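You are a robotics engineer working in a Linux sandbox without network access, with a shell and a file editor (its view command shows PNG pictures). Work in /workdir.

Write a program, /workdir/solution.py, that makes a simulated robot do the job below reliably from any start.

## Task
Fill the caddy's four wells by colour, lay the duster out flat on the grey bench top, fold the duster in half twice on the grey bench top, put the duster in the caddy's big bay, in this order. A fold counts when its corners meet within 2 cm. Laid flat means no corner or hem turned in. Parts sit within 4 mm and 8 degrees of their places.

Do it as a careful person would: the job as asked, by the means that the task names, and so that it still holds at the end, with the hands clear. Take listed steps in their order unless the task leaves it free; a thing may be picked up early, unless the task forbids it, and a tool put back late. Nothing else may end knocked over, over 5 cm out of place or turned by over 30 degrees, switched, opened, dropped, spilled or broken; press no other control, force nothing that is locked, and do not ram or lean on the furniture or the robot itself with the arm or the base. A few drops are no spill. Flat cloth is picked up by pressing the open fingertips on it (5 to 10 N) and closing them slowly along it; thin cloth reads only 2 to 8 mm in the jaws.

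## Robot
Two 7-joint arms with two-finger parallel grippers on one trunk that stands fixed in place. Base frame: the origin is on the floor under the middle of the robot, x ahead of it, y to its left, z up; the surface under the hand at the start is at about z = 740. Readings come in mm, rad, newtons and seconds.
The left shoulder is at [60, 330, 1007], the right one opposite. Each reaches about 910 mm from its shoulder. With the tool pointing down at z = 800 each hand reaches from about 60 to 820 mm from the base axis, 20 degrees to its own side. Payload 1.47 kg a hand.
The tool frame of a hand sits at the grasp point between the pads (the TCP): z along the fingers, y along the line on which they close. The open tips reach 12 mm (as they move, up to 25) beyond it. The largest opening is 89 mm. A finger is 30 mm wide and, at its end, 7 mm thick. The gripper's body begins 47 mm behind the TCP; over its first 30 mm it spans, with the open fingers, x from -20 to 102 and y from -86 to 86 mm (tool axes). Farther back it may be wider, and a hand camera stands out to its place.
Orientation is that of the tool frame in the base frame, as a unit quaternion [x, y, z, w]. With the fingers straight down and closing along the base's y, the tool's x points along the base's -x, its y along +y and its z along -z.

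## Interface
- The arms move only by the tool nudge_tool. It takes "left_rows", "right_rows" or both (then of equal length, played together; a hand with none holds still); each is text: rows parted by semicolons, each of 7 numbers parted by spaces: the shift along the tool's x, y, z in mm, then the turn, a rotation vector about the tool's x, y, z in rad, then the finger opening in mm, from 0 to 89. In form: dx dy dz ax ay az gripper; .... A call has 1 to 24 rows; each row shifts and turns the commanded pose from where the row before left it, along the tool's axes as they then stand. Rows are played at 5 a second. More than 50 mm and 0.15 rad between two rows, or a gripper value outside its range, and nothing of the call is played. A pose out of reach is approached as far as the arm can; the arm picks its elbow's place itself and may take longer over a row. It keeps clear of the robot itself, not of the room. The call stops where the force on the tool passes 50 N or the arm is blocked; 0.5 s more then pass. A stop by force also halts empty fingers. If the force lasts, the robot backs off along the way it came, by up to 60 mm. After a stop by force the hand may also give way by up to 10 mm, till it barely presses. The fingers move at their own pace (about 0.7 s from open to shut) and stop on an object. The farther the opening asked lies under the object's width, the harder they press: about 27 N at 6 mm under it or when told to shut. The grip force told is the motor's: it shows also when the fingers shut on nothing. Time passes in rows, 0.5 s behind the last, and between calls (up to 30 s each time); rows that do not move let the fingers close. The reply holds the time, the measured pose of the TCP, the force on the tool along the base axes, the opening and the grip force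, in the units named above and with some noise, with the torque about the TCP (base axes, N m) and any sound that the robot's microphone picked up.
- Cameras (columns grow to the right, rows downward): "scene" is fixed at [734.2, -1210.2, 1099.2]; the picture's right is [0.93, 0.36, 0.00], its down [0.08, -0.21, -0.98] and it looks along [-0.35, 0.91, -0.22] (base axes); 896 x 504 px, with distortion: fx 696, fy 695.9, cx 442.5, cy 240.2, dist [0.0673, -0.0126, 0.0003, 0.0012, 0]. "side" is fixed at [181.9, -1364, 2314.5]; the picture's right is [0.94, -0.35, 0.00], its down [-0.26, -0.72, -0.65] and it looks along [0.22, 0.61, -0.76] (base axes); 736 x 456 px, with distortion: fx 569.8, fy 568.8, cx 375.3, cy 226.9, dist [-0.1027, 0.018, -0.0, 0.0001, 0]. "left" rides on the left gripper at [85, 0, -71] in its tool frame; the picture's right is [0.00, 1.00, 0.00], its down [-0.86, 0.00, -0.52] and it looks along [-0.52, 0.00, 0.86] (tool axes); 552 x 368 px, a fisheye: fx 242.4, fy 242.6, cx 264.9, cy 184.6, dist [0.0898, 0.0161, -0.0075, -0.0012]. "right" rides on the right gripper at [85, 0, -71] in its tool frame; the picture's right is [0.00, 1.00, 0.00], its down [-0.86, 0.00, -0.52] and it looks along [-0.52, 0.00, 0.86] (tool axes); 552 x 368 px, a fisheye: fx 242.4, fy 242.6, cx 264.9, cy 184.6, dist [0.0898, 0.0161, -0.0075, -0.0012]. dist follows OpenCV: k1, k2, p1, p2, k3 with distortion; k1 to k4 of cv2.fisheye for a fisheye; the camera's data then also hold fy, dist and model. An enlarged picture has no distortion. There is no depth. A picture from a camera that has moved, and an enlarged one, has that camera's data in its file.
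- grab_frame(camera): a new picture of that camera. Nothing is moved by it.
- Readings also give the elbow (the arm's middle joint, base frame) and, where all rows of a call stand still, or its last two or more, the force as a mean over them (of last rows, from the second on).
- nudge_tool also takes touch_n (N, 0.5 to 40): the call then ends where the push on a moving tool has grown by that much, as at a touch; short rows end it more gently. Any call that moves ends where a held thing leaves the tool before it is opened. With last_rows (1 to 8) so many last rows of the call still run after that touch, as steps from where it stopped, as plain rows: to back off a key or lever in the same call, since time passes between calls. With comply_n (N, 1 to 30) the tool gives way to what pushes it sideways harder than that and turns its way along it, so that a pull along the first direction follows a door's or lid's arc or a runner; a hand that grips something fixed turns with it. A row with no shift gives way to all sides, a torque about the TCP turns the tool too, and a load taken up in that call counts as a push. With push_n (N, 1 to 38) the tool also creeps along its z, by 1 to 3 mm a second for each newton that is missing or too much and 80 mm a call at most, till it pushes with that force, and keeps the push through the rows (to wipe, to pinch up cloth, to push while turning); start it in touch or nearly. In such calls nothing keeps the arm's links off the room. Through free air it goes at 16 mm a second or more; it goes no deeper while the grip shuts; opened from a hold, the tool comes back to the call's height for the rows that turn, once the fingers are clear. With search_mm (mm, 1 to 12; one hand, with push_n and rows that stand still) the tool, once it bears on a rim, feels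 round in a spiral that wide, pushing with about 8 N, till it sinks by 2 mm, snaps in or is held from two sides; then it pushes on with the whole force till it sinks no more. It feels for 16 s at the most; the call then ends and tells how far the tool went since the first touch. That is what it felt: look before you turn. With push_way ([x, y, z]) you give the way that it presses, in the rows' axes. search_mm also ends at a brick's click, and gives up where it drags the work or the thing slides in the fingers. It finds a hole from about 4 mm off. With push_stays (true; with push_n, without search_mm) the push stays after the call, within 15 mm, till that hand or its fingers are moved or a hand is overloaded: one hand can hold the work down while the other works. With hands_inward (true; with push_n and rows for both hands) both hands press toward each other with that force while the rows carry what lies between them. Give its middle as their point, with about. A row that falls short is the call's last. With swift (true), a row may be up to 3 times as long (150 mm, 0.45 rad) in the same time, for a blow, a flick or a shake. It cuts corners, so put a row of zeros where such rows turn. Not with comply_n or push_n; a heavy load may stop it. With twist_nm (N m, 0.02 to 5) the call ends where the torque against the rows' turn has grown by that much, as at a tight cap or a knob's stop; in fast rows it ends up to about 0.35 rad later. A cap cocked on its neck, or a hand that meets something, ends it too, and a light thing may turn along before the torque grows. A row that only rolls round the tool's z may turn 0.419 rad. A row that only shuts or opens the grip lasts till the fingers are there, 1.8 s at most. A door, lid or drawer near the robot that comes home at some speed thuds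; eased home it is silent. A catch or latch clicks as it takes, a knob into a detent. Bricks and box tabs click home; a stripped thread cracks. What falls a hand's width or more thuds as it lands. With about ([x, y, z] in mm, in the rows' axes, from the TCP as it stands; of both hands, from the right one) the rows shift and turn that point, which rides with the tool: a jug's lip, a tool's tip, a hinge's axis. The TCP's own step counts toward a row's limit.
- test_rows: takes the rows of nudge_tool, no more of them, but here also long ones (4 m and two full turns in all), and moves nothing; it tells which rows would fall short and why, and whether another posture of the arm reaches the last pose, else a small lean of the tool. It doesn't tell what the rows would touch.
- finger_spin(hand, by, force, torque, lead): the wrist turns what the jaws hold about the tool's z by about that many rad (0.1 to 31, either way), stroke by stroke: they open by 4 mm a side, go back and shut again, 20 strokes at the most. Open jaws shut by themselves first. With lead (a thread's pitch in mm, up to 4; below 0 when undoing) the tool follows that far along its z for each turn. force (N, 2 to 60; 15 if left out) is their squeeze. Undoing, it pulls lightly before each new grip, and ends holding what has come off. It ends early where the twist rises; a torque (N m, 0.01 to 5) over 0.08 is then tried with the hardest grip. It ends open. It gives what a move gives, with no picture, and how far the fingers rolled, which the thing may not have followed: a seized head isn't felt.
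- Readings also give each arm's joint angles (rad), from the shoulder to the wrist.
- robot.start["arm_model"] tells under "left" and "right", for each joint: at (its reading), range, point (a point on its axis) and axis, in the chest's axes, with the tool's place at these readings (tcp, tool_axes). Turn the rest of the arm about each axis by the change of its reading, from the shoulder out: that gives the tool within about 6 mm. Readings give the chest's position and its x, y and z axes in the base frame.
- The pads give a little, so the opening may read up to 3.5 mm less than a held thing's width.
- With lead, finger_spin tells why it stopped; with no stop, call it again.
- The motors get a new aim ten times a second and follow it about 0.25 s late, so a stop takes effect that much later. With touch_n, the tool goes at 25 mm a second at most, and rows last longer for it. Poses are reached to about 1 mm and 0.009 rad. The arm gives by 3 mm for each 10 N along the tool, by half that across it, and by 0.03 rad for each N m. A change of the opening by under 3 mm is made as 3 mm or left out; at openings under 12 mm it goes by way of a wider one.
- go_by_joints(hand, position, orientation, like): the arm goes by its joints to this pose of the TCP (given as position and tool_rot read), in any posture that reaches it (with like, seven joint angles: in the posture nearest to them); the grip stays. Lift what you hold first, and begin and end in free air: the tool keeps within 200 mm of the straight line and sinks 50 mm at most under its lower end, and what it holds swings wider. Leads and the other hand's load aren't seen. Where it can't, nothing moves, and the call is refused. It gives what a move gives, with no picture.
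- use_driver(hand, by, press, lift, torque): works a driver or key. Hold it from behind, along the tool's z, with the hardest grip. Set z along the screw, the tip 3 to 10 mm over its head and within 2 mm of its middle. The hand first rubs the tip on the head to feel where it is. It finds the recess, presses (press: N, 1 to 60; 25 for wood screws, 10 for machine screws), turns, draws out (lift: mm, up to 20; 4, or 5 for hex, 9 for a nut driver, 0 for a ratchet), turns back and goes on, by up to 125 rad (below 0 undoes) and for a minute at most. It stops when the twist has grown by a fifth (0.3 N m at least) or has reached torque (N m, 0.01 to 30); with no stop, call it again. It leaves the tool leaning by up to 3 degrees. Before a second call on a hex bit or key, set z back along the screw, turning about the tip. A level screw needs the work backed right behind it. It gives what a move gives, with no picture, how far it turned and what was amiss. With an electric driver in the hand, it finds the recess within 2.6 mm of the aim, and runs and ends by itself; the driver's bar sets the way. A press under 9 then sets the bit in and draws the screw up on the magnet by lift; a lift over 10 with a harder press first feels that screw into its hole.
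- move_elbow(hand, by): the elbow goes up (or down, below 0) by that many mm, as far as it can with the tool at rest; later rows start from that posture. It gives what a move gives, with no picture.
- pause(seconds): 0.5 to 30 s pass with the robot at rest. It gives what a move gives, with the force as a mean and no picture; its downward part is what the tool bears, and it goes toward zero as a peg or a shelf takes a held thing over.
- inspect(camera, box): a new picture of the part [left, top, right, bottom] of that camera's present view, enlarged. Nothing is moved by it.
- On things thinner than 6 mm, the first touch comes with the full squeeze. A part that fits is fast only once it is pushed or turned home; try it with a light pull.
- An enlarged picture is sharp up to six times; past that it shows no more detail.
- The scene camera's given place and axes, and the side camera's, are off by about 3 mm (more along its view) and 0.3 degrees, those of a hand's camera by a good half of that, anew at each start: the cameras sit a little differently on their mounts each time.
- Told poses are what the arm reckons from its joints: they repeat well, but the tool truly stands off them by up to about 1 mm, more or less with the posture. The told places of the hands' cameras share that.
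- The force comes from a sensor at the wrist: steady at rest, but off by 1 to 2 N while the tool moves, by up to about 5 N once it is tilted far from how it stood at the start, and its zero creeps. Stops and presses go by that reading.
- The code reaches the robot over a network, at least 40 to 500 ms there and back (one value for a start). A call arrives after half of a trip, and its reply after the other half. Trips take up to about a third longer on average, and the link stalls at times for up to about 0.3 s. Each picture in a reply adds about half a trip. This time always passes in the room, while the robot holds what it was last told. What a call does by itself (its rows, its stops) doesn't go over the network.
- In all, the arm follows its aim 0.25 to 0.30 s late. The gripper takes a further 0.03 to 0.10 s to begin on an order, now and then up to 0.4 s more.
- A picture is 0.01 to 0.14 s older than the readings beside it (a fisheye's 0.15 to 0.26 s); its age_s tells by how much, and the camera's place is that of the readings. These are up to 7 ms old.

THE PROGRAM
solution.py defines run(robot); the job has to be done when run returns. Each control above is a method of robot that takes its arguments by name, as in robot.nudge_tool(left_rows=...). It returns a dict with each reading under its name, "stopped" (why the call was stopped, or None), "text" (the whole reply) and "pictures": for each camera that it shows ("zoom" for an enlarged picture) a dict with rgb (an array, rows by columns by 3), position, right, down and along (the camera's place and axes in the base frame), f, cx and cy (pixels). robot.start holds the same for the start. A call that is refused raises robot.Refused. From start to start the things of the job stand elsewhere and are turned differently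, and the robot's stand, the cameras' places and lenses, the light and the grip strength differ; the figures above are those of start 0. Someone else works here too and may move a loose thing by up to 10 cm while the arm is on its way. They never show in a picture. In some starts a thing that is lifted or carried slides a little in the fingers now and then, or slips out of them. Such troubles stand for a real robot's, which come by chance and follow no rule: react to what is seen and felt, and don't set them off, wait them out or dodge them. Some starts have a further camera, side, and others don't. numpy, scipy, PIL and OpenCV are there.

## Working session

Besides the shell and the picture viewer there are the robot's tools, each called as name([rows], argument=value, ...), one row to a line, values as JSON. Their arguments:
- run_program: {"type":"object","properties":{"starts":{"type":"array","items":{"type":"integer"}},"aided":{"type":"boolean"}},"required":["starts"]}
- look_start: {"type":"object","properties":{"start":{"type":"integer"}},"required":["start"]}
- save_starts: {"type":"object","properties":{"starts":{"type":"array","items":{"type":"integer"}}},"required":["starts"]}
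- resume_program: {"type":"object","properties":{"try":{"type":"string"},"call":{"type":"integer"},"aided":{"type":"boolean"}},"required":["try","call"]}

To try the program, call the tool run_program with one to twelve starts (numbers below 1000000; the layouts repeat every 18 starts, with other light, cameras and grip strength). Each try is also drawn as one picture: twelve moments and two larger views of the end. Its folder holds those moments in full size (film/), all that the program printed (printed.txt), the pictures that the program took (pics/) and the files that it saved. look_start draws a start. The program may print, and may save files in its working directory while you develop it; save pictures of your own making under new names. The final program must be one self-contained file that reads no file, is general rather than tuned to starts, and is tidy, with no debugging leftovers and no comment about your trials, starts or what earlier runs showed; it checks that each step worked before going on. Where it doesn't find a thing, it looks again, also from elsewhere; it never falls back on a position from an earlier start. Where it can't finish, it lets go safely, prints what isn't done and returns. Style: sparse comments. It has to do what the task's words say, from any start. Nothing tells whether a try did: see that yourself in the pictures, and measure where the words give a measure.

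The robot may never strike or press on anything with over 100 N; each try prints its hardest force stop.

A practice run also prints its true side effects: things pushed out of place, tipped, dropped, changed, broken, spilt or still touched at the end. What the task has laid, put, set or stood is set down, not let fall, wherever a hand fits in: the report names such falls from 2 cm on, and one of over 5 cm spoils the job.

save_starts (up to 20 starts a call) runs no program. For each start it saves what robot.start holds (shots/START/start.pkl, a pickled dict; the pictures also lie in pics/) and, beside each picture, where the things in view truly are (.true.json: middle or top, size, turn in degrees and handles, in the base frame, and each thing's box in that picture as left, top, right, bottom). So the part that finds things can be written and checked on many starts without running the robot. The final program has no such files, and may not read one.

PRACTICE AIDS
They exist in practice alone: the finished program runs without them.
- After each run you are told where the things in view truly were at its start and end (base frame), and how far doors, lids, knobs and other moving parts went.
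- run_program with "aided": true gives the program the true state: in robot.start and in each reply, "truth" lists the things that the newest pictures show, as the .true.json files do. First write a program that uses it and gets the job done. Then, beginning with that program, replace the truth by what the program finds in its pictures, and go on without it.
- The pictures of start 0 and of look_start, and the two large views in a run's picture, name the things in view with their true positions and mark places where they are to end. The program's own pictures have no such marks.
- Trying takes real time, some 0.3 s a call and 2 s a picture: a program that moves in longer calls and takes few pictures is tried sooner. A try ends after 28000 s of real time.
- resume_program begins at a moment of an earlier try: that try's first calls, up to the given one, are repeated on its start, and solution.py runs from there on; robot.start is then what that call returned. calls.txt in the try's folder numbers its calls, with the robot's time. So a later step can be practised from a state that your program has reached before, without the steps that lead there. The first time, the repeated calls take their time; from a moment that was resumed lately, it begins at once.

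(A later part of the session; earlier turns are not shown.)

```bash
cd /workdir/dev; cat e_cloth.py
```

```text
# ---------------------------------------------------------------- holding the duster

PINCH, SCOOP = 36, 40
MOVES, ROUNDS = 24, 6
NEARBY = np.array(sorted(itertools.product(range(-54, 55, 2), repeat=2), key=norm), float)


def tilted(hold, deg):
    """The turn that swings a hold's fingers from straight down toward ahead, in the plane in which they close."""
    return turn(np.r_[SIDE[hold.hand] * way(hold.yaw), 0], deg)


class Hold:
    """Where and how a hand pinches. sweep is how far the hand moves while its fingers close."""

    def __init__(self, hand, xy, yaw, lean, opening, cost):
        self.hand, self.xy, self.yaw, self.lean, self.opening, self.cost = hand, xy, yaw, lean, opening, cost
        self.sweep, self.length = vec(0, 0), None


class Hands:
    """Pinching, carrying and laying cloth with one hand or both."""

    def __init__(self, rig, bench):
        self.rig, self.bench = rig, bench
        self.holds = []

    def options(self, h, spot, closing, opening, slack=0, spin=0.0):
        """Holds that close along about this direction. spot gives the place for a direction; spin is a turn to come."""
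        chain, found = self.rig.chain[h], []
        for off in range(-slack, slack + 1, 15):
            xy = spot(way(heading(closing) + off))
            if xy is None:
                continue
            outward = heading(xy - chain.shoulder[:2])
            for flip in (90, -90):
                yaw = wrap(heading(closing) + off + flip, outward)
                twist = max(abs(yaw - outward), abs(yaw + spin - outward))
                for lean in range(0, 37 * (twist < 140), 3):
                    R = tool(yaw, lean, yaw + 180 * (abs(yaw - outward) > 90))
                    p = at(xy, 14 * abs(R[2, 0])) - R @ FINGERTIP
                    if chain.spare(p, R) > 18 and self.bench.room(p + gripper_points(opening) @ R.T) > 6:
                        cost = 0.015 * lean + 0.012 * abs(off) + 0.002 * max(0, twist - 90)
                        found.append(Hold(h, xy, yaw, lean * (1 if abs(yaw - outward) <= 90 else -1), opening, cost))
                        break
        return found

    def choose(self, *options):
        """The cheapest choice of one hold per hand that the arms can take together."""
        choices = [holds for holds in itertools.product(*options)
                   if len(holds) == 1 or norm(holds[0].xy + holds[0].sweep - holds[1].xy - holds[1].sweep) > 145]
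        for holds in sorted(choices, key=lambda holds: sum(k.cost for k in holds))[:12]:
            bones = [self.rig.chain[k.hand].bones(*self.hover(k, 0)) for k in holds]
            if all(b is not None for b in bones) and (
                    len(bones) == 1 or np.linalg.norm(bones[0][:, None] - bones[1], axis=2).min() > 155):
                return list(holds)
        return []

    def hover(self, k, height):
        return self.rig.fingertips(k.hand, k.xy, height, k.yaw, k.lean)

    def approach(self, holds):
        rig = self.rig
        if len(holds) == 1:
            rig.make_way(holds[0].hand)
        return not rig.move({k.hand: rig.legs_to(k.hand, *self.hover(k, 150 + 60 * (self.bench.from_caddy(k.xy) < 120)), k.opening)
                             + [self.hover(k, 20)] for k in holds}, step=45)

    def touch(self, holds):
        for k in holds:
            self.rig.move({k.hand: [self.hover(k, 14), self.hover(k, -12)]}, step=4, touch_n=3, rest=0)
            log('touch', k.hand, k.xy, k.yaw, k.lean, self.rig.pose(k.hand)[0][2] - self.hover(k, 0)[0][2])

    def close(self, holds, force=7):
        rig = self.rig
        shares = np.r_[0, 0, np.linspace(0, 1, int(holds[0].opening / 4.2) + 1)[1:], 1, 1]
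        paths = {}
        for k in holds:
            p, R = rig.pose(k.hand)
            paths[k.hand] = [(p + np.r_[k.sweep, 0] * s, R, k.opening * (1 - s)) for s in shares]
            k.xy = k.xy + k.sweep
        rig.nudge(paths, push_n=force)
        self.holds += holds
        log('pinched', [rig.width(k.hand) for k in holds])
        return self.all_held()

    def pinch(self, holds):
        if not self.approach(holds):
            return False
        self.touch(holds)
        return self.close(holds)

    def slide(self, hold, target, spin):
        """Presses the open fingertips on the folded duster and slides it, as one piece, to a place."""
        rig, h = self.rig, hold.hand
        self.touch([hold])
        p, R = rig.pose(h)
        tips = p + R @ FINGERTIP
        shares = np.linspace(0, 1, int(max(norm(target - hold.xy) / 12, abs(spin) / 5)) + 3)
        path = []
        for s in np.r_[0, shares, 1]:
            Q = rig.fingertips(h, hold.xy + s * (target - hold.xy), 0, hold.yaw + s * spin, hold.lean)[1]
            rise = 14 * (abs(Q[2, 0]) - abs(R[2, 0]))
            path.append((tips + np.r_[s * (target - hold.xy), rise] - Q @ FINGERTIP, Q, hold.opening))
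        rig.nudge({h: path}, push_n=4)
        self.back_off([h])

    def scoop(self, k, shift=0, opening=48):
        """The pose, pointing ahead and down, with the lower fingertip so far from a hold at the bench's edge."""
        R = tilted(k, SCOOP) @ tool(k.yaw)
        return at(k.xy, 6) + shift + opening / 2 * SIDE[k.hand] * -R[:, 1] - R @ FINGERTIP, R, opening

    def come_to_edge(self, k):
        rig, behind = self.rig, vec(-58, 0, 10)
        rig.make_way(k.hand)
        return rig.swing(k.hand, *self.scoop(k, behind + (70, 0, 120))[:2]) and not rig.move({k.hand: self.scoop(k, behind)})

    def take_overhang(self, k):
        """Grips all layers by their faces where they jut out over the bench's edge."""
        way_in = [self.scoop(k, vec(*shift)) for shift in ((-46, 0, -18), (-6, 0, -28), (0, 0, 0))]
        if self.rig.move({k.hand: way_in}, step=10, rest=0):
            self.back_off([k.hand])
            return False
        self.rig.nudge({k.hand: [self.scoop(k, 0, w) for w in (40, 32, 24, 16, 8, 0, 0)]})
        self.holds = [k]
        log('pinched', self.rig.width(k.hand), k.xy, truth='duster')
        return self.all_held()

    def open_out(self, drift, opening):
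        """Opens the fingers and drifts meanwhile, so that they do not drag at the end between them."""
        h = self.holds[0].hand
        p, R = self.rig.pose(h)
        self.rig.nudge({h: [(p + s * drift, R, s * opening) for s in (0.2, 0.4, 0.6, 0.8, 1, 1)]})
        self.back_off([h])
        self.holds = []

    def has(self, hold):
        return 0.55 < self.rig.width(hold.hand) < 25

    def all_held(self):
        return all(map(self.has, self.holds))

    def middle(self):
        return np.mean([k.xy for k in self.holds], 0)

    def apart(self):
        return norm(self.holds[0].xy - self.holds[1].xy)

    def carry(self, *stations, step=30.0, rest=1):
        """Takes the holds as one piece through stations of (middle, height[, turn[, tilt]])."""
        legs = {k.hand: [] for k in self.holds}
        for xy, height, *more in stations:
            spin = more.pop(0) if more else 0
            M, middle = turn(UP, spin)[:2, :2], self.middle()
            for k in self.holds:
                k.xy, k.yaw, k.sweep = xy + M @ (k.xy - middle), k.yaw + spin, M @ k.sweep
                legs[k.hand].append(self.rig.fingertips(k.hand, k.xy, height, k.yaw, k.lean, *more))
        why = self.rig.move(legs, step=step, rest=rest)
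        if why or not self.all_held():
            log('carry failed', why and why[:60], [self.rig.width(k.hand) for k in self.holds])
            return False
        if height > 100:
            self.rig.raise_elbows()
        return self.all_held()

    def tauten(self, most):
        """Draws the left hand away from the right till the cloth between them pulls."""
        rig = self.rig
        left, right = sorted(self.holds, key=lambda k: k.hand)
        apart, (p, _) = unit(left.xy - right.xy), rig.pose('left')
        if most > 4:
            why = rig.move({'left': (p + most * np.r_[apart, 0],)}, step=3.5, touch_n=3, rest=0)
            left.xy = left.xy + ((rig.pose('left')[0] - p)[:2] @ apart - 5 * bool(why)) * apart
            log('taut', norm(rig.pose('left')[0] - p), norm(left.xy - right.xy), bool(why), rig.width('left'), rig.width('right'))
        return self.all_held()

    def let_go(self, iron=False):
        """Opens the fingers. With iron they press on the cloth meanwhile, which spreads the pleat out again."""
        rig, paths = self.rig, {}
        if iron:
            opening = self.holds[0].opening
            shares = np.r_[0, 0, 0, np.linspace(13 / opening, 1.1, int(opening / 6)), 1.1]
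            for k in self.holds:
                p, R = rig.pose(k.hand)
                paths[k.hand] = [(p - np.r_[k.sweep, 0] * s, R, k.opening * s) for s in shares]
            rig.nudge(paths, push_n=4)
        else:
            rig.set_fingers(**{k.hand: 20 for k in self.holds})
        self.back_off([k.hand for k in self.holds])
        self.holds = []

    def back_off(self, hands):
        rig, legs = self.rig, {}
        for h in hands:
            p, R = rig.pose(h)
            clear = p - 60 * R[:, 2]
            legs[h] = [(p - 30 * R[:, 2],), (rig.within_reach(h, at(clear, max(clear[2] - BENCH, 185)), R),)]
        rig.move(legs, rest=0)
        rig.part_hands()

    def set_down(self, near):
        """After a failed move: lays down what is still held, and frees the hands."""
        rig, held = self.rig, [k for k in self.holds if self.has(k)]
        height = max([rig.pose(k.hand)[0][2] - BENCH - FINGERTIP[2] for k in held], default=0)
        if height > 45:
            if len(held) == 1:
                rig.set_fingers(**{HANDS[held[0].hand == 'left']: 60})
                rig.make_way(held[0].hand)
            for k in held:
                p, R = rig.pose(k.hand)
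                k.xy, k.yaw, k.lean = (p + R @ FINGERTIP)[:2], yaw_of(R), 0
            self.holds = held
            self.carry((self.middle(), max(height, 420)), (near, 420), (near + (0, 90), 30))
        self.let_go()


class Air:
    """Taking hold of the duster while it hangs from the other hand."""

    def __init__(self, rig, hands, xy):
        self.rig, self.hands, self.top, self.misses = rig, hands, at(xy, 600), 0

    @staticmethod
    def pointing(tips, toward, dip, roll=0):
        R = tool(toward, 90 - dip) @ turn(UP, roll)
        return tips - R @ FINGERTIP, R

    def tips(self, h):
        p, R = self.rig.pose(h)
        return p + R @ FINGERTIP

    def hang(self, h):
        return not self.rig.move({h: self.pointing(self.top, -45 * SIDE[h], 35)}, step=35) and self.hands.all_held()

    def viewpoints(self, h):
        for toward in -SIDE[h] * vec(5, 50, 95):
            R = tool(toward, 72)
            yield at(self.top[:2] - 260 * way(toward), 495 + 30 * SIDE[h]) - R @ self.rig.mount[h][0], R

    def survey(self, h):
        """The hanging duster's shape, and its lowest point."""
        pics = []
        for p, R in self.viewpoints(h):
            if not self.rig.swing(h, p, R):
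                self.rig.move({h: (p, R)}, step=45)
            pics.append(self.rig.picture(h))
        shape, tip = carve(self.top, pics)
        if shape is None or not self.hands.all_held():
            return None, None
        show_air(pics, shape, tip)
        return shape, tip

    def take(self, h, tips, toward, dip, thickest):
        """Brings the open fingers in from the side and shuts them."""
        rig, (p, R) = self.rig, self.pointing(tips, toward, dip)
        outside = p - 130 * R[:, 2], R
        if not rig.swing(h, *outside):
            log('no swing', h, outside[0], toward)
            return False
        if not rig.move({h: [(*outside, 89), (p, R)]}, step=18):
            snap('reach', [Hold(h, 0, 0, 0, 0, 0)], 200, True)
            rig.set_fingers(**{h: 0})
            hold = Hold(h, tips[:2], toward, 90 - dip, 89, 0)
            log('pinched', [rig.width(h)], tips - self.top, toward, rig.now[h + '_elbow'], truth='duster')
            if self.hands.has(hold) and rig.width(h) < thickest:
                self.hands.holds.append(hold)
                self.misses = 0
                return True
            self.misses += not self.hands.has(hold)
            rig.set_fingers(**{h: 89})
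        rig.move({h: outside}, step=25)
        return False

    def take_tip(self):
        for above, thickest in ((16, 6), (28, 12)):
            shape, tip = self.survey('right')
            if shape is None:
                break
            neck = np.vstack([tip, shape[abs(shape[:, 2] - tip[2] - above) < 7]])
            neck = neck[np.linalg.norm(neck - tip, axis=1) < 2 * above].mean(0)
            if self.take('right', np.r_[neck[:2] + 24 * way(80), tip[2] + above - 5], 80, 12, thickest):
                return True
        return False

    def hand_over(self):
        """The right hand rises with its corner while the left one sinks and lets go."""
        rig, hands = self.rig, self.hands
        span = min(norm(self.tips('left') - self.tips('right')) - 10, 250)
        low = self.top + span * vec(0, 0.7, -0.7)
        if rig.move({'left': [self.pointing(self.top + span * vec(0, 0.6, -0.5), -45, 50), self.pointing(low, -45, 50)],
                     'right': [self.pointing(self.top + span * vec(0, -0.3, -0.5), 70, 35), self.pointing(self.top, 45, 45)]},
                    step=35, rest=0) or not hands.all_held():
            return False
        rig.set_fingers(left=50)
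        hands.holds = hands.holds[1:]
        rig.move({'left': (rig.pose('left')[0] + (-60, 90, 30),)}, rest=0)
        return hands.all_held()

    def take_side(self):
        """Takes the flute that stands out most from the line between the held corner and the lowest one."""
        tried = []
        for thickest in (3.6, 4.2, 8):
            shape, tip = self.survey('left')
            if shape is None:
                break
            side = shape[(shape[:, 2] > tip[2] + 50) & (shape[:, 2] < self.top[2] - 172)]
            if len(side) == 0:
                break
            share = (self.top[2] - side[:, 2:]) / (self.top[2] - tip[2])
            out = (side - self.top - share * (tip - self.top))[:, :2]
            toward = min((-5, -95), key=lambda a: (out @ way(a)).min() + 20 * tried.count(a))
            reach = -out @ way(toward)
            level = np.percentile(side[reach > reach.max() - 5, 2], 10) + 10
            fin = side[(abs(side[:, 2] - level) < 14) & (reach > reach.max() - 16), :2]
            spot = fin.mean(0)
            spot += way(toward) * ((fin @ way(toward)).min() - spot @ way(toward) + 31 + 14 * self.misses)
            log('side', reach.max(), toward, level - tip[2], self.top[2] - tip[2], np.ptp(fin @ perp(way(toward))))
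            if self.take('left', np.r_[spot, level], toward, 20, thickest):
                return True
            tried.append(toward)
        return False

    def level(self):
        """Brings both holds side by side. The fingers point down before they turn, which spares the elbows."""
        rig, hands = self.rig, self.hands
< truncated lines 328-426 >
...rs[i - 1], corners[i]
            cost, holds = self.hem_holds(a, b)
            along = unit(b - a)
            worth = (5 - (flaws[i - 1] + flaws[i]) * (1 - 0.4 * abs(along[0])) - 0.17 * cost) * self.untried(a) * self.untried(b)
            log('  side', heading(-perp(along)), cost, bool(holds), worth)
            if holds and worth > best[0]:
                best = worth, holds, perp(along)
        return best

    def untried(self, site):
        return 0.75 ** sum(norm(site - xy) < 60 for xy in self.missed)

    def pinch(self, holds):
        if self.hands.pinch(holds):
            return True
        self.missed += [k.xy for k in holds if not self.hands.has(k)]
        return False

    def lay_hem(self, body):
        """Lifts a hem and lays the duster out from it. body is the way from the hem to the rest."""
        hands = self.hands
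        left, right = sorted(hands.holds, key=lambda k: k.hand)
        here, spin = hands.middle(), wrap(90 - heading(left.xy - right.xy))
        back = vec(np.sign((turn(UP, spin)[:2, :2] @ body)[0]), 0)
        return (hands.carry((here + 25 * body, 90), (here + 70 * body, 305), (self.place, 305, spin))
                and hands.tauten(30) and self.lay(back, 305))

    def lay(self, back, height, spare=0):
        """Trails the hanging duster out flat, over the bench's edge if it is to lie on that side."""
        hands = self.hands
        snap('hang2', hands.holds)
        end = self.place - (DUSTER / 2 - 12) * back
        end[1] = max(end[1], self.bench.caddy_side + 85 + hands.apart() / 2)
        if back[0] < 0:
            edge = vec(self.bench.front, end[1])
            run = [(edge - (35, 0), height), (edge - (35, 0), height - 110), (edge + (90, 0), 90)]
        else:
            run = [(end + 370 * back, height), (end + 360 * back, 258), (end + 260 * back, 225)]
            end = end + spare * back
        if not hands.carry(run[0], step=40, rest=2) or not hands.carry(*run[1:], (end + 60 * back, 28), (end, 3), step=24):
            return False
        hands.let_go(iron=all(k.opening < 89 for k in hands.holds))
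        self.near, self.missed = vec(self.place[0], end[1]), []
        self.pulls = self.pulls + 1 if back[0] > 0 else 0
        return True

    def first_hold(self):
        """A wide pinch, by the left hand if it can, near the place that stands out most."""
        o, options = self.outline, []
        rated = [((0.3 + 0.3 * s.clean + 0.4 * s.square + 0.006 * norm(s.xy - o.middle)) * self.untried(s.xy) ** 2, s)
                 for s in o.sites()]
        for (worth, site), h in itertools.product(sorted(rated, key=lambda v: -v[0])[:10], HANDS):
            holds = self.hands.options(h, self.spot_by(site.xy, 46), site.forth, 46, 90)
            for k in holds:
                k.cost += 0.03 * norm(k.xy - site.xy) + 0.002 * abs(k.yaw + 45 * SIDE[h])
            options += [(worth - 0.2 * k.cost - 2 * (h == 'right'), k) for k in self.hands.choose(holds)]
        if not options:
            raise GiveUp('the duster is out of reach')
        hold = max(options, key=lambda v: v[0])[1]
        show(self.outline, [hold], 'unfurl')
        return hold

    def unfurl(self):
        """Lets the duster hang, hands it over by its lowest corner, takes its side and lays it out."""
        hands, hold = self.hands, self.first_hold()
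        if not self.pinch([hold]):
            return False
        drift = unit(self.near - hold.xy)
        if not hands.carry((hold.xy + 40 * drift, 200), (hold.xy + 50 * drift, 400), rest=0):
            return False
        air = Air(self.rig, hands, vec(590, max(self.bench.caddy_side + 170, 20)))
        if not air.hang(hold.hand) or hold.hand == 'left' and not (air.take_tip() and air.hand_over()):
            return False
        if not (air.take_side() and air.level() and hands.tauten(150)):
            return False
        return self.lay(vec(-1 if hands.apart() < 285 else 1, 0), 345, 50)

    def is_flat(self):
        o = self.outline
        if o.share < 0.92:
            return False
        lengths = o.lengths()
        log('flat?', o.share, np.round(lengths), np.round(o.gaps()), o.creased(), o.flaws().tolist(), truth='duster')
        return (min(lengths) > DUSTER - 21 and min(lengths[:2] + lengths[2:]) > 2 * (DUSTER - 14)
                and max(o.gaps()) < 6.8 and o.creased() < 600)

    def lay_flat(self):
        best, stalls = 0.0, 0
        for _ in range(MOVES):
            o = self.look()
            if self.is_flat():
                show(o, [], 'FLAT')
                return
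            stalls = stalls + 1 if o.share < min(best + 0.04, 0.8) else 0
            best = max(best, o.share)
            worth, holds, body = self.best_side() if o.share > 0.89 else self.best_hem()
            if worth > 0.95 + 0.35 * stalls:
                show(o, holds, 'hem %.2f' % worth)
                done = self.pinch(holds) and self.lay_hem(body)
            else:
                best, stalls = 0.0, 0
                done = self.unfurl()
            if not done and self.hands.holds:
                self.hands.set_down(self.place)
        raise GiveUp('the duster could not be laid out flat')

    def crease(self, across):
        """The line that halves the duster: its middle, its direction, and its length."""
        lines = self.outline.lines()
        i = max(range(4), key=lambda i: perp(lines[i][1]) @ across)
        (a, da), (b, db), (c, dc), (d, dd) = lines[i:] + lines[:i]
        along = unit(da - dc)
        ends = [m + e * cross(along, (a + c) / 2 - m) / cross(along, e) for m, e in ((d, dd), (b, db))]
        return (ends[0] + ends[1]) / 2, along, norm(ends[1] - ends[0])

    def still_there(self, pic):
        """Compares what a hand's camera sees round the open fingers with the outline."""
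        o = self.outline
        seen, bare = (o.plan.take(pic, m) > 0.5 for m in (pic['masks']['orange'], pic['masks']['pale'] | pic['masks']['navy']))
        near = np.linalg.norm(o.plan.xy - pic['position'][:2], axis=2) < 190
        spare = ndimage.binary_dilation(o.mask, iterations=12), ndimage.binary_erosion(o.mask, iterations=6)
        astray = np.count_nonzero(near & (seen & ~spare[0] | bare & spare[1])) * o.plan.cell ** 2
        log('astray', astray)
        return astray < 2000

    @staticmethod
    def ends(hold, pic):
        """How far the duster reaches to either side of a hold, along the way that the fingers close."""
        steps = np.arange(-190, 190, 0.5)
        lines = [hold.xy + steps[:, None] * way(hold.yaw + 90) + d * way(hold.yaw) for d in (-8, 0, 8)]
        seen = np.mean([sample(pic, 'orange', np.c_[line, np.full(len(line), BENCH + 2)]) for line in lines], 0) > 0.5
        return steps[seen][[0, -1]] if seen.any() else vec(0, 0)

    def between_fingers(self, hold, pic):
        """Where the picture shows the middle between the open fingertips, from where it should be."""
        p, R = self.rig.pose(hold.hand)
        steps = np.arange(0, hold.opening / 2 + 10, 0.2)
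        shut = [sample(pic, 'orange', p + R @ (8, 0, 12) - side * steps[:, None] * R[:, 1]) < 0.5 for side in (1, -1)]
        gaps = [steps[s.argmax()] for s in shut]
        return (gaps[0] - gaps[1]) / 2 if abs(sum(gaps) - hold.opening) < 16 and abs(gaps[0] - gaps[1]) < 10 else 0.0

    def arrived(self, holds, there):
        """Pictures from the hands at their holds; none if they are not there, or the duster has been moved meanwhile."""
        pics = [self.rig.picture(k.hand) for k in holds if there]
        if pics and self.still_there(pics[0]):
            return pics
        if holds:
            self.hands.back_off([k.hand for k in holds])
        return []

    def fold_first(self):
        """Lifts the duster by its middle line, so that the halves hang together, and trails both down the same way."""
        hands, ahead = self.hands, vec(1, 0)
        middle, along, length = self.crease(ahead)
        along = along * np.sign(along[1])
        holds = hands.choose(*[
            hands.options(h, lambda _: middle + SIDE[h] * (length / 2 - 20) * along, perp(along), PINCH) for h in HANDS])
        pics = self.arrived(holds, holds and hands.approach(holds))
        if not pics:
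            return False
        for k, pic in zip(holds, pics):
            shift = self.ends(k, pic).mean() - self.between_fingers(k, pic)
            log('centre', k.hand, k.xy, k.yaw, self.ends(k, pic), self.between_fingers(k, pic), truth='duster')
            k.xy = k.xy + ahead + np.clip(shift, -15, 15) * way(k.yaw + 90)
        hands.touch(holds)
        end, tilt = vec(max(self.bench.front + 35, 450), self.place[1]), turn(vec(0, -1, 0), 35)
        if not (hands.close(holds)
                and hands.carry((hands.middle(), 160), (end + 210 * ahead, 160, 90 - heading(along)), step=22, rest=2)
                and hands.carry((end + 170 * ahead, 115), (end + 60 * ahead, 25, 0, tilt), (end + 15 * ahead, 14, 0, tilt),
                                (end, 4, 0, tilt), step=15)):
            return False
        hands.let_go()
        self.near, self.open = end + 65 * ahead, ahead
        return True

    def lengthwise(self):
        """The strip's middle, its long axis away from the robot, and how far it reaches toward the robot."""
        middle, along, length = max(self.crease(vec(0, 1)), self.crease(vec(1, 0)), key=lambda v: v[2])
        return middle, along * math.copysign(1, along[0]), length / 2

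    def cornerwise(self):
        """The square's middle, its diagonal away from the four gathered corners, and how far they lie from the middle."""
        corners = self.outline.corners()
        middle, i = corners.mean(0), (corners @ self.open).argmax()
        return middle, unit(corners[i - 2] - corners[i]), norm(corners[i] - middle)

    def at_edge(self, lie, overhang, y):
        """Whether the folded duster lies with its near end jutting out over the bench's edge. If not, it is slid there."""
        hands, (middle, along, half) = self.hands, lie
        target, spin = vec(self.bench.front - overhang + half, y), -heading(along)
        log('edge', middle - target, spin)
        if abs(middle[0] - target[0]) < 5 and abs(middle[1] - y) < 20 and abs(spin) < 4:
            return True
        closing = perp(along) if half > 130 else way(-spin / 2 + 90)
        holds = hands.choose(hands.options('left', lambda _: middle, closing, 60, 0, spin))
        if self.arrived(holds, holds and hands.approach(holds)):
            hands.slide(holds[0], target, spin)
            self.near, self.open = target, way(heading(self.open) + spin)
        return False

    def take_end(self, h, lie, bite):
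        middle, along, half = lie
        xy = middle - (half - bite) * along
        hold = Hold(h, vec(min(xy[0], self.bench.front - 4), xy[1]), heading(along) - 90 * SIDE[h], 0, 48, 0)
        return bool(self.arrived([hold], self.hands.come_to_edge(hold))) and self.hands.take_overhang(hold)

    def fold_second(self):
        """Takes the strip's near end at the bench's edge and rolls it over onto the far end."""
        hands, bench = self.hands, self.bench
        middle, along, _ = lie = self.lengthwise()
        if not (self.at_edge(lie, 28, max(bench.caddy_side + 140, bench.front / 2 - 115)) and self.take_end('left', lie, 20)):
            return False
        hold = hands.holds[0]
        start, run = hold.xy, (2 * (middle - hold.xy) @ along - 5) * along
        if not hands.carry(*[(start + run * (1 - math.cos(t)) / 2, 19 + 42 * math.sin(t), 0, tilted(hold, SCOOP * max(0, 1 - t / 1.57)))
                             for t in np.linspace(0, math.pi, 9)[1:]], step=17):
            return False
        hands.open_out(42 * np.r_[along, 0], 60)
        self.near, self.open = middle + 75 * along, unit(self.open + along)
        return True

    def stow(self):
        """Takes the square by its gathered corners at the bench's edge and trails it down across the bay."""
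        hands, bench = self.hands, self.bench
        middle, along, half = lie = self.cornerwise()
        if not self.at_edge(lie, 40, max(bench.caddy_side + 140, 10)):
            return False
        bench.review()
        if not self.take_end('right', lie, 35):
            return False
        hold, bay, ahead = hands.holds[0], bench.bay, way(heading(bench.ahead) + 45)
        end, tilt = bay - (middle - hold.xy) @ along * ahead, turn(np.r_[-perp(ahead), 0], SCOOP)
        if not hands.carry((hold.xy + 40 * along, 110, 0, tilted(hold, SCOOP)), (hold.xy + 110 * along, 235, 0, tilted(hold, SCOOP)),
                           (bay + 100 * ahead, 235, heading(ahead) - heading(along), tilt), step=30, rest=2):
            return False
        snap('hang', hands.holds, 170)
        if not hands.carry((bay + 100 * ahead, 180, 0, tilt), (bay + 55 * ahead, 110, 0, tilt), (end + 40 * ahead, 45, 0, tilt),
                           (end, 18, 0, tilt), step=14):
            return False
        snap('down', hands.holds, 130)
        hands.open_out(15 * tilt @ np.r_[ahead, 0], 30)
        self.near = bay
        return True

    def folds(self):
        """How many times the duster lies neatly folded in half, by its outline; None if it lies any other way."""
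        short, long = self.outline.size()
        filled = self.outline.share * DUSTER ** 2 / (short * long)
        log('size', short, long, filled, spread_of(), truth='duster')
        if self.is_flat():
            return 0
        if filled > 0.92 and abs(short - 148) < 9 and abs(long - 296) < 15:
            return 1
        if filled > 0.93 - 0.01 * self.round and short > 140 and long < 161 + 2 * self.round:
            return 2
        return None

    def in_bay(self):
        log('in bay', self.bench.in_bay(self.outline.rim).min(), self.outline.middle - self.bench.bay)
        return self.bench.in_bay(self.outline.rim).min() > 0

    def advance(self, step, folds):
        """Makes a step from a duster with so many folds, and again while it has stayed as it was."""
        for _ in range(8):
            done = step()
            if not done and self.hands.holds:
                self.hands.set_down(self.place)
            self.look()
            show(self.outline, [], step.__name__)
            if done or self.folds() != folds:
                return done
        return False

    def put_away(self):
        """Lays the duster out, folds it twice and stows it; starts afresh if a step comes out wrong."""
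        for self.round in range(ROUNDS):
            self.done = 0
            self.lay_flat()
            for step, before, after in ((self.fold_first, 0, 1), (self.fold_second, 1, 2), (self.stow, 2, 2)):
                self.done += 1
                if not self.advance(step, before) or self.folds() != after:
                    break
            else:
                if self.in_bay():
                    self.done += 1
                    return
        raise GiveUp('the duster did not come out neatly folded')
```

```bash
cd /workdir/dev; sed -n 326,430p e_cloth.py
```

```text
        """Brings both holds side by side. The fingers point down before they turn, which spares the elbows."""
        rig, hands = self.rig, self.hands
        half, legs = min(norm(self.tips('left') - self.tips('right')) - 10, 280) / 2, {}
        for k in hands.holds:
            k.xy, k.lean = self.top[:2] + (-40, SIDE[k.hand] * half), 25
            yaw, k.yaw = k.yaw, -90 * SIDE[k.hand]
            upright = tool(yaw, 25, k.yaw)
            legs[k.hand] = [(at(k.xy, 380) - upright @ FINGERTIP, upright), hands.hover(k, 360)]
        return not rig.move(legs, step=35) and hands.all_held()


# ---------------------------------------------------------------- laying out and folding

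class Duster:
    def __init__(self, rig, bench):
        self.rig, self.bench, self.hands = rig, bench, Hands(rig, bench)
        self.place = vec(max(bench.front + DUSTER / 2 + 22, 570), max(bench.caddy_side + DUSTER / 2 + 75, 90))
        self.near, self.open = self.place, vec(1, 0)
        self.outline, self.missed, self.pulls = None, [], 0
        self.round = self.done = 0

    def view(self, near):
        rig, R = self.rig, tool(0, 18)
        h, other = HANDS if near[1] > -80 else HANDS[::-1]
        p = rig.within_reach(h, rig.over(h, vec(max(near[0] - 50, 390), near[1]), 370, R), R)
        if other == 'left':
            rig.park(other)
        rig.move({h: rig.legs_to(h, p, R, 89), other: rig.legs_to(other, *rig.parked(other))}, step=48, rest=2)
        rig.straighten(*HANDS)
        return find_duster(rig.close_up(h, disc(near, 270, 0)), near, self.bench.level(near))

    def look(self):
        """Finds the whole duster from above."""
        elsewhere = [self.place + d for d in ((0, 300), (0, -300), (100, 0))]
        for _ in range(6):
            self.outline, whole = self.view(self.near)
            if self.outline is not None:
                self.near = self.outline.middle
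                if whole:
                    return self.outline
            elif elsewhere:
                self.near = elsewhere.pop(0)
        raise GiveUp('the duster was not found')

    def spot_by(self, site, opening=PINCH):
        """Gives, for a closing direction, the place nearest to a site with both fingers well on the cloth."""
        places = site + NEARBY
        places = places[places[:, 0] > self.bench.front + 20]

        def spot(closing):
            feet = [a * (opening / 2 + 12) * closing + b * perp(closing) for a in (-1, 1) for b in (-12, 12)]
            good = np.all([self.outline.covers(places + f) for f in feet], 0)
            return places[good.argmax()] if good.any() else None
        return spot

    def hem_holds(self, a, b):
        """The cheapest way to take a hem's ends so that the hands can then turn to face the robot."""
        along, plans = unit(b - a), []
        spots = self.spot_by(a), self.spot_by(b)
        for order in (HANDS, HANDS[::-1]):
            spin = wrap(90 - heading(-along * SIDE[order[0]]))
            if abs(spin) > 115:
                continue
            options = [self.hands.options(h, spot, along, PINCH, 90, spin) for h, spot in zip(order, spots)]
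            for holds, inward in zip(options, (along, -along)):
                for k in holds:
                    closing = way(k.yaw + 90)
                    k.sweep = 16 * (closing @ inward) * closing
                    k.cost += 2 * abs(cross(closing, along) * (closing @ along))
            holds = self.hands.choose(*options)
            if holds:
                misses_edge = (order == HANDS) * (3 + 4 * self.pulls)
                plans.append((sum(k.cost for k in holds) + 0.002 * abs(spin) + misses_edge, holds))
        return min(plans, key=lambda v: v[0], default=(0, None))

    def best_hem(self):
        """The most promising free hem of a rumpled duster: (worth, holds, way to the body)."""
        hems = []
        for a, b in itertools.permutations(self.outline.sites(), 2):
            length, along = norm(b.xy - a.xy), unit(b.xy - a.xy)
            if 170 < length < DUSTER + 12 and min(a.forth @ along, -b.back @ along) > 0.955:
                worth = 0.8 + 0.005 * (length - 200) + 0.4 * (a.square + b.square)
                hems.append((worth * ((0.25 + a.clean) * (0.25 + b.clean)) ** 0.6, a.xy, b.xy))
        best, tried = (0.0, None, None), []
        for worth, a, b in sorted(hems, key=lambda v: -v[0]):
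            if worth < max(best[0], 0.8) or len(tried) > 7:
                break
            if all(norm(a - p) + norm(b - q) > 35 for p, q in tried):
                tried.append((a, b))
                cost, holds = self.hem_holds(a, b)
                worth *= max(0.2, 1 - 0.05 * cost) * self.untried(a) * self.untried(b)
                if holds and worth > best[0]:
                    best = worth, holds, perp(unit(b - a))
        return best

    def best_side(self):
        """The hem to hold so that the flawed corners of a nearly flat duster trail."""
        corners, flaws = self.outline.corners(), self.outline.flaws()
        best = 0.0, None, None
        for i in range(4):
            a, b = corners[i - 1], corners[i]
            cost, holds = self.hem_holds(a, b)
            along = unit(b - a)
            worth = (5 - (flaws[i - 1] + flaws[i]) * (1 - 0.4 * abs(along[0])) - 0.17 * cost) * self.untried(a) * self.untried(b)
            log('  side', heading(-perp(along)), cost, bool(holds), worth)
```

```bash
cd /workdir/dev; cat d_outline.py f_main.py g_dev.py dbg.py
```

```text
# ---------------------------------------------------------------- the duster's outline

DUSTER = 300.0


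def fit_line(points):
    middle = points.mean(0)
    d = np.linalg.svd(points - middle, full_matrices=False)[2][0]
    return middle, d * np.sign(d @ (points[-1] - points[0]))


def cross(a, b):
    return a[..., 0] * b[..., 1] - a[..., 1] * b[..., 0]


class Tip:
    """A convex corner of an outline, with the straight runs that leave it."""

    def __init__(self, rim, i):
        self.index, self.xy = i, rim[i]
        sides = [rim[(i + s * np.arange(len(rim) // 2)) % len(rim)] for s in (-1, 1)]
        lines = [fit_line(side[4:24]) for side in sides]
        self.back, self.forth = lines[0][1], lines[1][1]
        self.angle = math.degrees(math.acos(np.clip(self.back @ self.forth, -1, 1)))
        self.rough = max(abs(cross(d, side[4:24] - m)).max() for side, (m, d) in zip(sides, lines))
        meet = lines[0][0] + self.back * cross(lines[1][0] - lines[0][0], self.forth) / (cross(self.back, self.forth) + 1e-9)
        self.blunt = norm(meet - self.xy)
        self.square = math.exp(-((self.angle - 88) / 19) ** 2 - (self.blunt / 14) ** 2 - (self.rough / 6) ** 2)


class Site:
    """A point of the rim that a hand might take, with the ways in which the rim runs on from it."""

    def __init__(self, outline, i, tip=None):
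        self.xy, self.clean, self.square = outline.rim[i], outline.clean[i], tip.square if tip else 0.0
        self.back, self.forth = (tip.back, tip.forth) if tip else (-outline.forth[i], outline.forth[i])


class Outline:
    """The duster's rim as seen from above, counter-clockwise with a point every 2 mm."""

    def __init__(self, plan, mask):
        contour = max(cv2.findContours(mask.astype(np.uint8), cv2.RETR_EXTERNAL, cv2.CHAIN_APPROX_NONE)[0], key=len)
        rim = ndimage.gaussian_filter1d(plan.xy[contour[:, 0, 1], contour[:, 0, 0]], 1.2, axis=0, mode='wrap')
        if cross(rim, np.roll(rim, -1, 0)).sum() < 0:
            rim = rim[::-1]
        rim = np.vstack([rim, rim[:1]])
        run = np.r_[0, np.cumsum(np.linalg.norm(np.diff(rim, axis=0), axis=1))]
        self.rim = rim = np.stack([np.interp(np.arange(0, run[-1], 2.0), run, c) for c in rim.T], 1)
        self.plan, self.mask = plan, ndimage.binary_fill_holes(mask)
        self.share = self.mask.sum() * plan.cell ** 2 / DUSTER ** 2
        self.middle = plan.xy[self.mask].mean(0)
        a, b = rim - np.roll(rim, 10, 0), np.roll(rim, -10, 0) - rim
        bend = np.arctan2(cross(a, b), (a * b).sum(1))
        peaks = (bend > 0.5) & (bend == ndimage.maximum_filter1d(bend, 21, mode='wrap'))
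        self.tips = [Tip(rim, i) for i in np.flatnonzero(peaks)]
        self.forth = np.array([unit(d) for d in np.roll(rim, -7, 0) - np.roll(rim, 7, 0)])
        self.inward = self.forth[:, ::-1] * (-1, 1)

    def judge(self, red, bare):
        """Rates the rim: a single flat layer darkens the bench beside it hardly at all and has no edges behind it."""
        def blur(image, where, mm):
            weight = cv2.GaussianBlur(where.astype(np.float32), (0, 0), mm / self.plan.cell)
            return cv2.GaussianBlur(image * where, (0, 0), mm / self.plan.cell) / (weight + 1e-6)
        away = ndimage.distance_transform_edt(~self.mask) * self.plan.cell
        lit = self.plan.read(blur(red, bare & (away > 20) & (away < 45), 14), self.rim - 22 * self.inward)
        beside = np.mean([self.plan.read(red, self.rim - d * self.inward) for d in (4, 5, 6, 7)], 0)
        self.halo = ndimage.uniform_filter1d(np.clip(1 - beside / (lit + 1e-6), 0, 0.3) + (lit < 20), 9, mode='wrap')
        shade = blur(np.log(red + 8), ndimage.binary_erosion(self.mask, iterations=2), 1.6)
        steep = np.hypot(*np.gradient(shade, self.plan.cell)) > 0.011
        self.creases = steep & ndimage.binary_erosion(self.mask, iterations=4)
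        self.ruffled = blur(self.creases.astype(np.float32), self.mask, 11)
        behind = self.plan.read(self.ruffled, self.rim + 16 * self.inward)
        self.clean = ndimage.uniform_filter1d(np.exp(-(self.halo / 0.105) ** 2), 19, mode='wrap') * np.exp(-behind / 0.3)

    def sites(self):
        plain = [i for i in range(0, len(self.rim), 7) if all(norm(self.rim[i] - t.xy) > 30 for t in self.tips)]
        return [Site(self, t.index, t) for t in self.tips] + [Site(self, i) for i in plain]

    def covers(self, xy):
        return self.plan.read(self.mask, np.atleast_2d(xy)) > 0.5

    def box(self):
        """The corners of the smallest rectangle round the rim."""
        return cv2.boxPoints(cv2.minAreaRect(self.rim.astype(np.float32))).astype(float)

    def size(self):
        box = self.box()
        return sorted((norm(box[1] - box[0]), norm(box[2] - box[1])))

    def sides(self):
        """The middles of the four sides of a roughly rectangular rim, counter-clockwise."""
        n = len(self.rim)
        ends = sorted(np.linalg.norm(self.rim - c, axis=1).argmin() for c in self.box())
        return [self.rim[(a + np.arange((b - a) % n + 1)) % n] for a, b in zip(ends, ends[1:] + ends[:1])]

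    def lines(self):
        return [fit_line(side[len(side) // 8:-len(side) // 8]) for side in self.sides()]

    def corners(self):
        """Where the four straightened sides meet."""
        lines = self.lines()
        return np.array([m + d * cross(n - m, e) / (cross(d, e) + 1e-9)
                         for (m, d), (n, e) in zip(lines, lines[1:] + lines[:1])])

    def lengths(self):
        corners = self.corners()
        return np.linalg.norm(corners - np.roll(corners, 1, 0), axis=1)

    def gaps(self):
        """How far the rim falls short of each corner."""
        return np.array([np.linalg.norm(self.rim - c, axis=1).min() for c in self.corners()])

    def creased(self, near=None):
        """The area of the creases, in all or round a place."""
        places = self.plan.xy[self.creases]
        return self.plan.cell ** 2 * (len(places) if near is None else np.sum(np.linalg.norm(places - near, axis=1) < 110))

    def flaws(self):
        """How badly each corner lies, from 0 to 1."""
        corners, lengths = self.corners(), self.lengths()
        short = np.clip(DUSTER - 9 - np.minimum(lengths, np.roll(lengths, -1)), 0, 12)
        shaded = [1 - self.clean[np.linalg.norm(self.rim - c, axis=1) < 70].mean() for c in corners]
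        creased = np.array([self.creased(c) for c in corners])
        return np.minimum(np.maximum(self.gaps() - 4.5, 0) / 4 + creased / 600 + short * (0.02 + 0.08 * vec(*shaded)), 1)


def find_duster(pic, near, level=0.0):
    """The duster's outline in a picture from above, and whether all of it shows."""
    plan = Plan(near, 360, 1.5, level + 1)
    seen = ndimage.binary_opening(plan.take(pic, pic['masks']['orange']) > 0.5)
    patches = blobs(ndimage.binary_closing(seen, iterations=2), 1500)
    if not patches:
        return None, False
    sat = plan.take(pic, pic['hsv'][1])
    mask = max(patches, key=lambda b: np.maximum(sat[b[0]] - 0.55, 0).sum())[0]
    low = np.arange(len(pic['rgb']))[:, None] > pic['cy'] + 0.1 * pic['f']
    open_view = plan.take(pic, ~(finger_mask(pic) & low)) > 0.5
    open_view[[0, -1]] = open_view[:, [0, -1]] = False
    outline = Outline(plan, mask)
    outline.judge(plan.take(pic, pic['rgb'][..., 0]), plan.take(pic, pic['masks']['pale']) > 0.9)
    return outline, np.count_nonzero(ndimage.binary_dilation(mask, iterations=3) & ~open_view) < 12


def carve(top, pics):
    """Points, 4 mm apart, of the space that the duster takes up as it hangs from a place, and its lowest corner."""
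    points = top + np.moveaxis(np.mgrid[-140:141:4, -140:141:4, -440:-90:4], 0, -1)
    votes, blunt = np.zeros(points.shape[:3], int), np.zeros(points.shape[:3])
    for pic in pics:
        hue, sat, val = pic['hsv']
        cloth = ndimage.binary_fill_holes(ndimage.binary_closing((hue > 0) & (hue < 28) & (sat > 0.36) & (val > 0.14), iterations=2))
        where = np.moveaxis(project(pic, points)[..., ::-1], -1, 0)
        votes += ndimage.map_coordinates(np.where(cloth, 1, np.where(finger_mask(pic), 0, -9)), where, order=0)
        blunt += ndimage.map_coordinates(cv2.GaussianBlur(cloth.astype(np.float32), (0, 0), 13), where, order=1, cval=1)
    labels, _ = ndimage.label(votes >= 2, np.ones((3, 3, 3)))
    inside = labels == 1 + np.bincount(labels.ravel(), minlength=2)[1:].argmax()
    if inside.sum() < 200:
        return None, None
    shape = points[inside]
    cost = shape[:, 2] + 150 * blunt[inside] + 0.3 * np.linalg.norm(shape[:, :2] - top[:2], axis=1)
    return shape, shape[cost < cost.min() + 5].mean(0)


# ---------------------------------------------------------------- the job

STEPS = ('filling the wells', 'laying the duster out flat', 'the first fold', 'the second fold', 'putting the duster in the big bay')


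def run(robot):
    rig = Rig(robot)
    bench = Bench(rig)
    wells, duster = Wells(rig, bench), None
    try:
        rig.swing('left', *rig.parked('left')[:2])
        rig.swing('right', at((490, -250), 340), tool(0, 31))
        bench.locate()
        bench.locate_front()
        wells.fill()
        log('wells done')
        duster = Duster(rig, bench)
        duster.put_away()
        wells.fill()
        log('SUCCESS', spread_of())
    except (GiveUp, robot.Refused) as why:
        left = STEPS[1 + duster.done:] or STEPS[:1] if duster else STEPS
        print('Stopped: %s. Not done: %s.' % (why, ', '.join(left)))
        wells.put_back()
        if duster and duster.hands.holds:
            duster.hands.set_down(duster.place)
    for h in HANDS:
        rig.park(h)


LIMIT = 1000
_Rig, _look = Rig, Duster.look


def Rig(robot):
    _DBG['rig'] = _Rig(Spy(robot))
    return _DBG['rig']


def _limited(self):
    o = _look(self)
    if self.rig.now['time'] > LIMIT + 250 * (self.done > 0):
        show(o, [], 'out of time')
        raise GiveUp('time')
    return o


Duster.look = _limited


import time as _time
_T0 = _time.time()
_DBG = dict(rig=None, truth={})
np.set_printoptions(precision=1, suppress=True, linewidth=200)


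def fmt(v):
    if isinstance(v, (float, np.floating)):
        return '%.2f' % v if abs(v) < 10 else '%.1f' % v
    if isinstance(v, (list, tuple)):
        return '(' + ' '.join(fmt(x) for x in v) + ')'
    return str(v)


def log(*a, truth=None):
    rig = _DBG['rig']
    a = [fmt(v) for v in a]
    t = _DBG['truth'].get(truth)
    if t:
        a += ['| TRUE', ' '.join('%d,%d,%d' % tuple(c) for c in t.get('own_corners') or [t['centre']]), t.get('lies_open') or t.get('tilt')]
    with open('log.txt', 'a') as f:
        print('[%d %.0fs %.0fw]' % (_DBG['n'], rig.now.get('time', 0) if rig else 0, _time.time() - _T0), *a, file=f)


class Spy:
    def __init__(self, robot):
        self._r = robot
        self.start, self.Refused = robot.start, robot.Refused
        _DBG['n'] = 0
        if robot.start.get('time', 1) != 0:
            import pickle
            self.start = dict(robot.pause(seconds=0.5))
            self.start['arm_model'] = robot.start.get('arm_model') or pickle.load(open('/workdir/shots/0/start.pkl', 'rb'))['arm_model']
            self.start['pictures'] = {h: robot.grab_frame(camera=h)['pictures'][h] for h in HANDS}
        self._note(robot.start)

    def _note(self, r):
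        for t in r.get('truth', []):
            _DBG['truth'][t['name']] = t

    def __getattr__(self, name):
        def call(**kw):
            r = getattr(self._r, name)(**kw)
            _DBG['n'] += 1
            self._note(r)
            if r.get('pictures'):
                with open('pics.txt', 'a') as f:
                    import glob, json
                    rig = _DBG['rig']
                    print(json.dumps(dict(n=_DBG['n'], file=sorted(glob.glob('pics/*.png'))[-1], cam=kw.get('camera'), truth=r.get('truth'),
                                          now={k: v for k, v in (rig.now if rig else {}).items() if k.endswith(('position', 'rot', 'width'))})), file=f)
            extra = [l for l in r['text'].split('\n') if not l.startswith(('time', 'left_', 'right_', 'chest', 'left joints', 'right joints', 'taken')) and 'times; it has' not in l and 'stops so far' not in l]
            extra = [l for l in extra if 'as much as was asked' not in l]
            text = ' / '.join(extra)[:260]
            if text and text not in _DBG.setdefault('said', set()):
                _DBG['said'].add(text)
                log('   !', name, text)
            return r
        return call


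def show(o, holds=(), tag=''):
    _DBG['k'] = _DBG.get('k', 0) + 1
    pic, plan = _DBG['pic'], Plan(o.middle, 230, 1.15, 1.0)
    im = np.dstack([plan.take(pic, pic['rgb'][..., c]) for c in (2, 1, 0)]).astype(np.uint8)[::-1, ::-1].copy()

    def px(xy):
        ij = (np.asarray(xy[:2]) - plan.origin) / plan.cell
        return int(plan.shape[1] - 1 - ij[1]), int(plan.shape[0] - 1 - ij[0])
    for p, d, c in zip(o.rim[::3], o.inward[::3], o.clean[::3]):
        if c > 0.25:
            cv2.line(im, px(p - 9 * d), px(p - (9 + 14 * c) * d), (0, 170, 0) if c > 0.6 else (0, 200, 220), 2)
    for k in holds:
        c = way(k.yaw + 90)
        for s in (-1, 1):
            m = k.xy + s * (k.opening / 2 + 3) * c
            cv2.line(im, px(m - 15 * perp(c)), px(m + 15 * perp(c)), (255, 0, 0) if k.hand == 'left' else (255, 255, 0), 5)
    for i, c in enumerate(_DBG['truth'].get('duster', {}).get('own_corners', [])):
        cv2.circle(im, px(c), 4, (0, 0, 0), -1)
        cv2.putText(im, 'ABCD'[i], px(np.array(c[:2]) - (0, 5)), 0, 0.7, (0, 0, 0), 2)
    cv2.putText(im, '%.2f %s' % (o.share, tag), (4, 392), 0, 0.85, (160, 0, 0), 2)
    cv2.imwrite('v%02d_%d.png' % (_DBG['k'], _DBG['n']), im)
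    log('>>', tag)


def snap(tag, holds, size=230, level=False):
    rig = _DBG['rig']
    if 'scene' not in _DBG:
        _DBG['scene'] = rig.robot.start['pictures'].get('scene') or rig.robot.grab_frame(camera='scene')['pictures']['scene']
    sc = _DBG['scene']
    c = np.mean([rig.pose(k.hand)[0] for k in holds], 0)
    c[2] = c[2] + 90 if level else (c[2] + BENCH) / 2 + 20
    u = project(sc, c)
    r = sc['f'] * size / norm(c - sc['position'])
    box = np.clip(np.r_[u - r, u + r], 0, [896, 504, 896, 504]).astype(int).tolist()
    im = rig.robot.inspect(camera='scene', box=box)['pictures']['zoom']['rgb']
    _DBG['k'] = _DBG.get('k', 0) + 1
    cv2.imwrite('v%02d_%d_%s.png' % (_DBG['k'], _DBG['n'], tag), im[..., ::-1])
    log(tag, truth='duster')


_sort_colours = sort_colours


def sort_colours(pic, grey):
    _DBG['pic'] = pic
    return _sort_colours(pic, grey)


def spread_of():
    c = np.array(_DBG['truth'].get('duster', {}).get('own_corners', np.zeros((4, 3))))
    return sorted(round(norm(a - b)) for a, b in itertools.combinations(c, 2))


def show_air(pics, shape, tip):
    ims = []
    for pic in pics:
        top = np.r_[shape[:, :2].mean(0), BENCH + 380]
        side = perp(unit((top - pic['position'])[:2]))
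        z, u = np.mgrid[230:-250:-1.2, 150:-150:-1.2]
        uv = project(pic, top + u[..., None] * np.r_[side, 0] + z[..., None] * UP).astype(np.float32)
        im = pic['rgb'][..., ::-1].copy()
        cv2.circle(im, tuple(int(v) for v in project(pic, tip)), 3, (255, 0, 0), -1)
        for c in _DBG['truth'].get('duster', {}).get('own_corners', []):
            cv2.circle(im, tuple(int(v) for v in project(pic, c)), 2, (0, 0, 0), -1)
        ims.append(cv2.remap(im, uv[..., 0], uv[..., 1], cv2.INTER_LINEAR))
    _DBG['k'] = _DBG.get('k', 0) + 1
    cv2.imwrite('v%02d_%d_air.png' % (_DBG['k'], _DBG['n']), np.hstack(ims))
    log('tip', tip, truth='duster')
```

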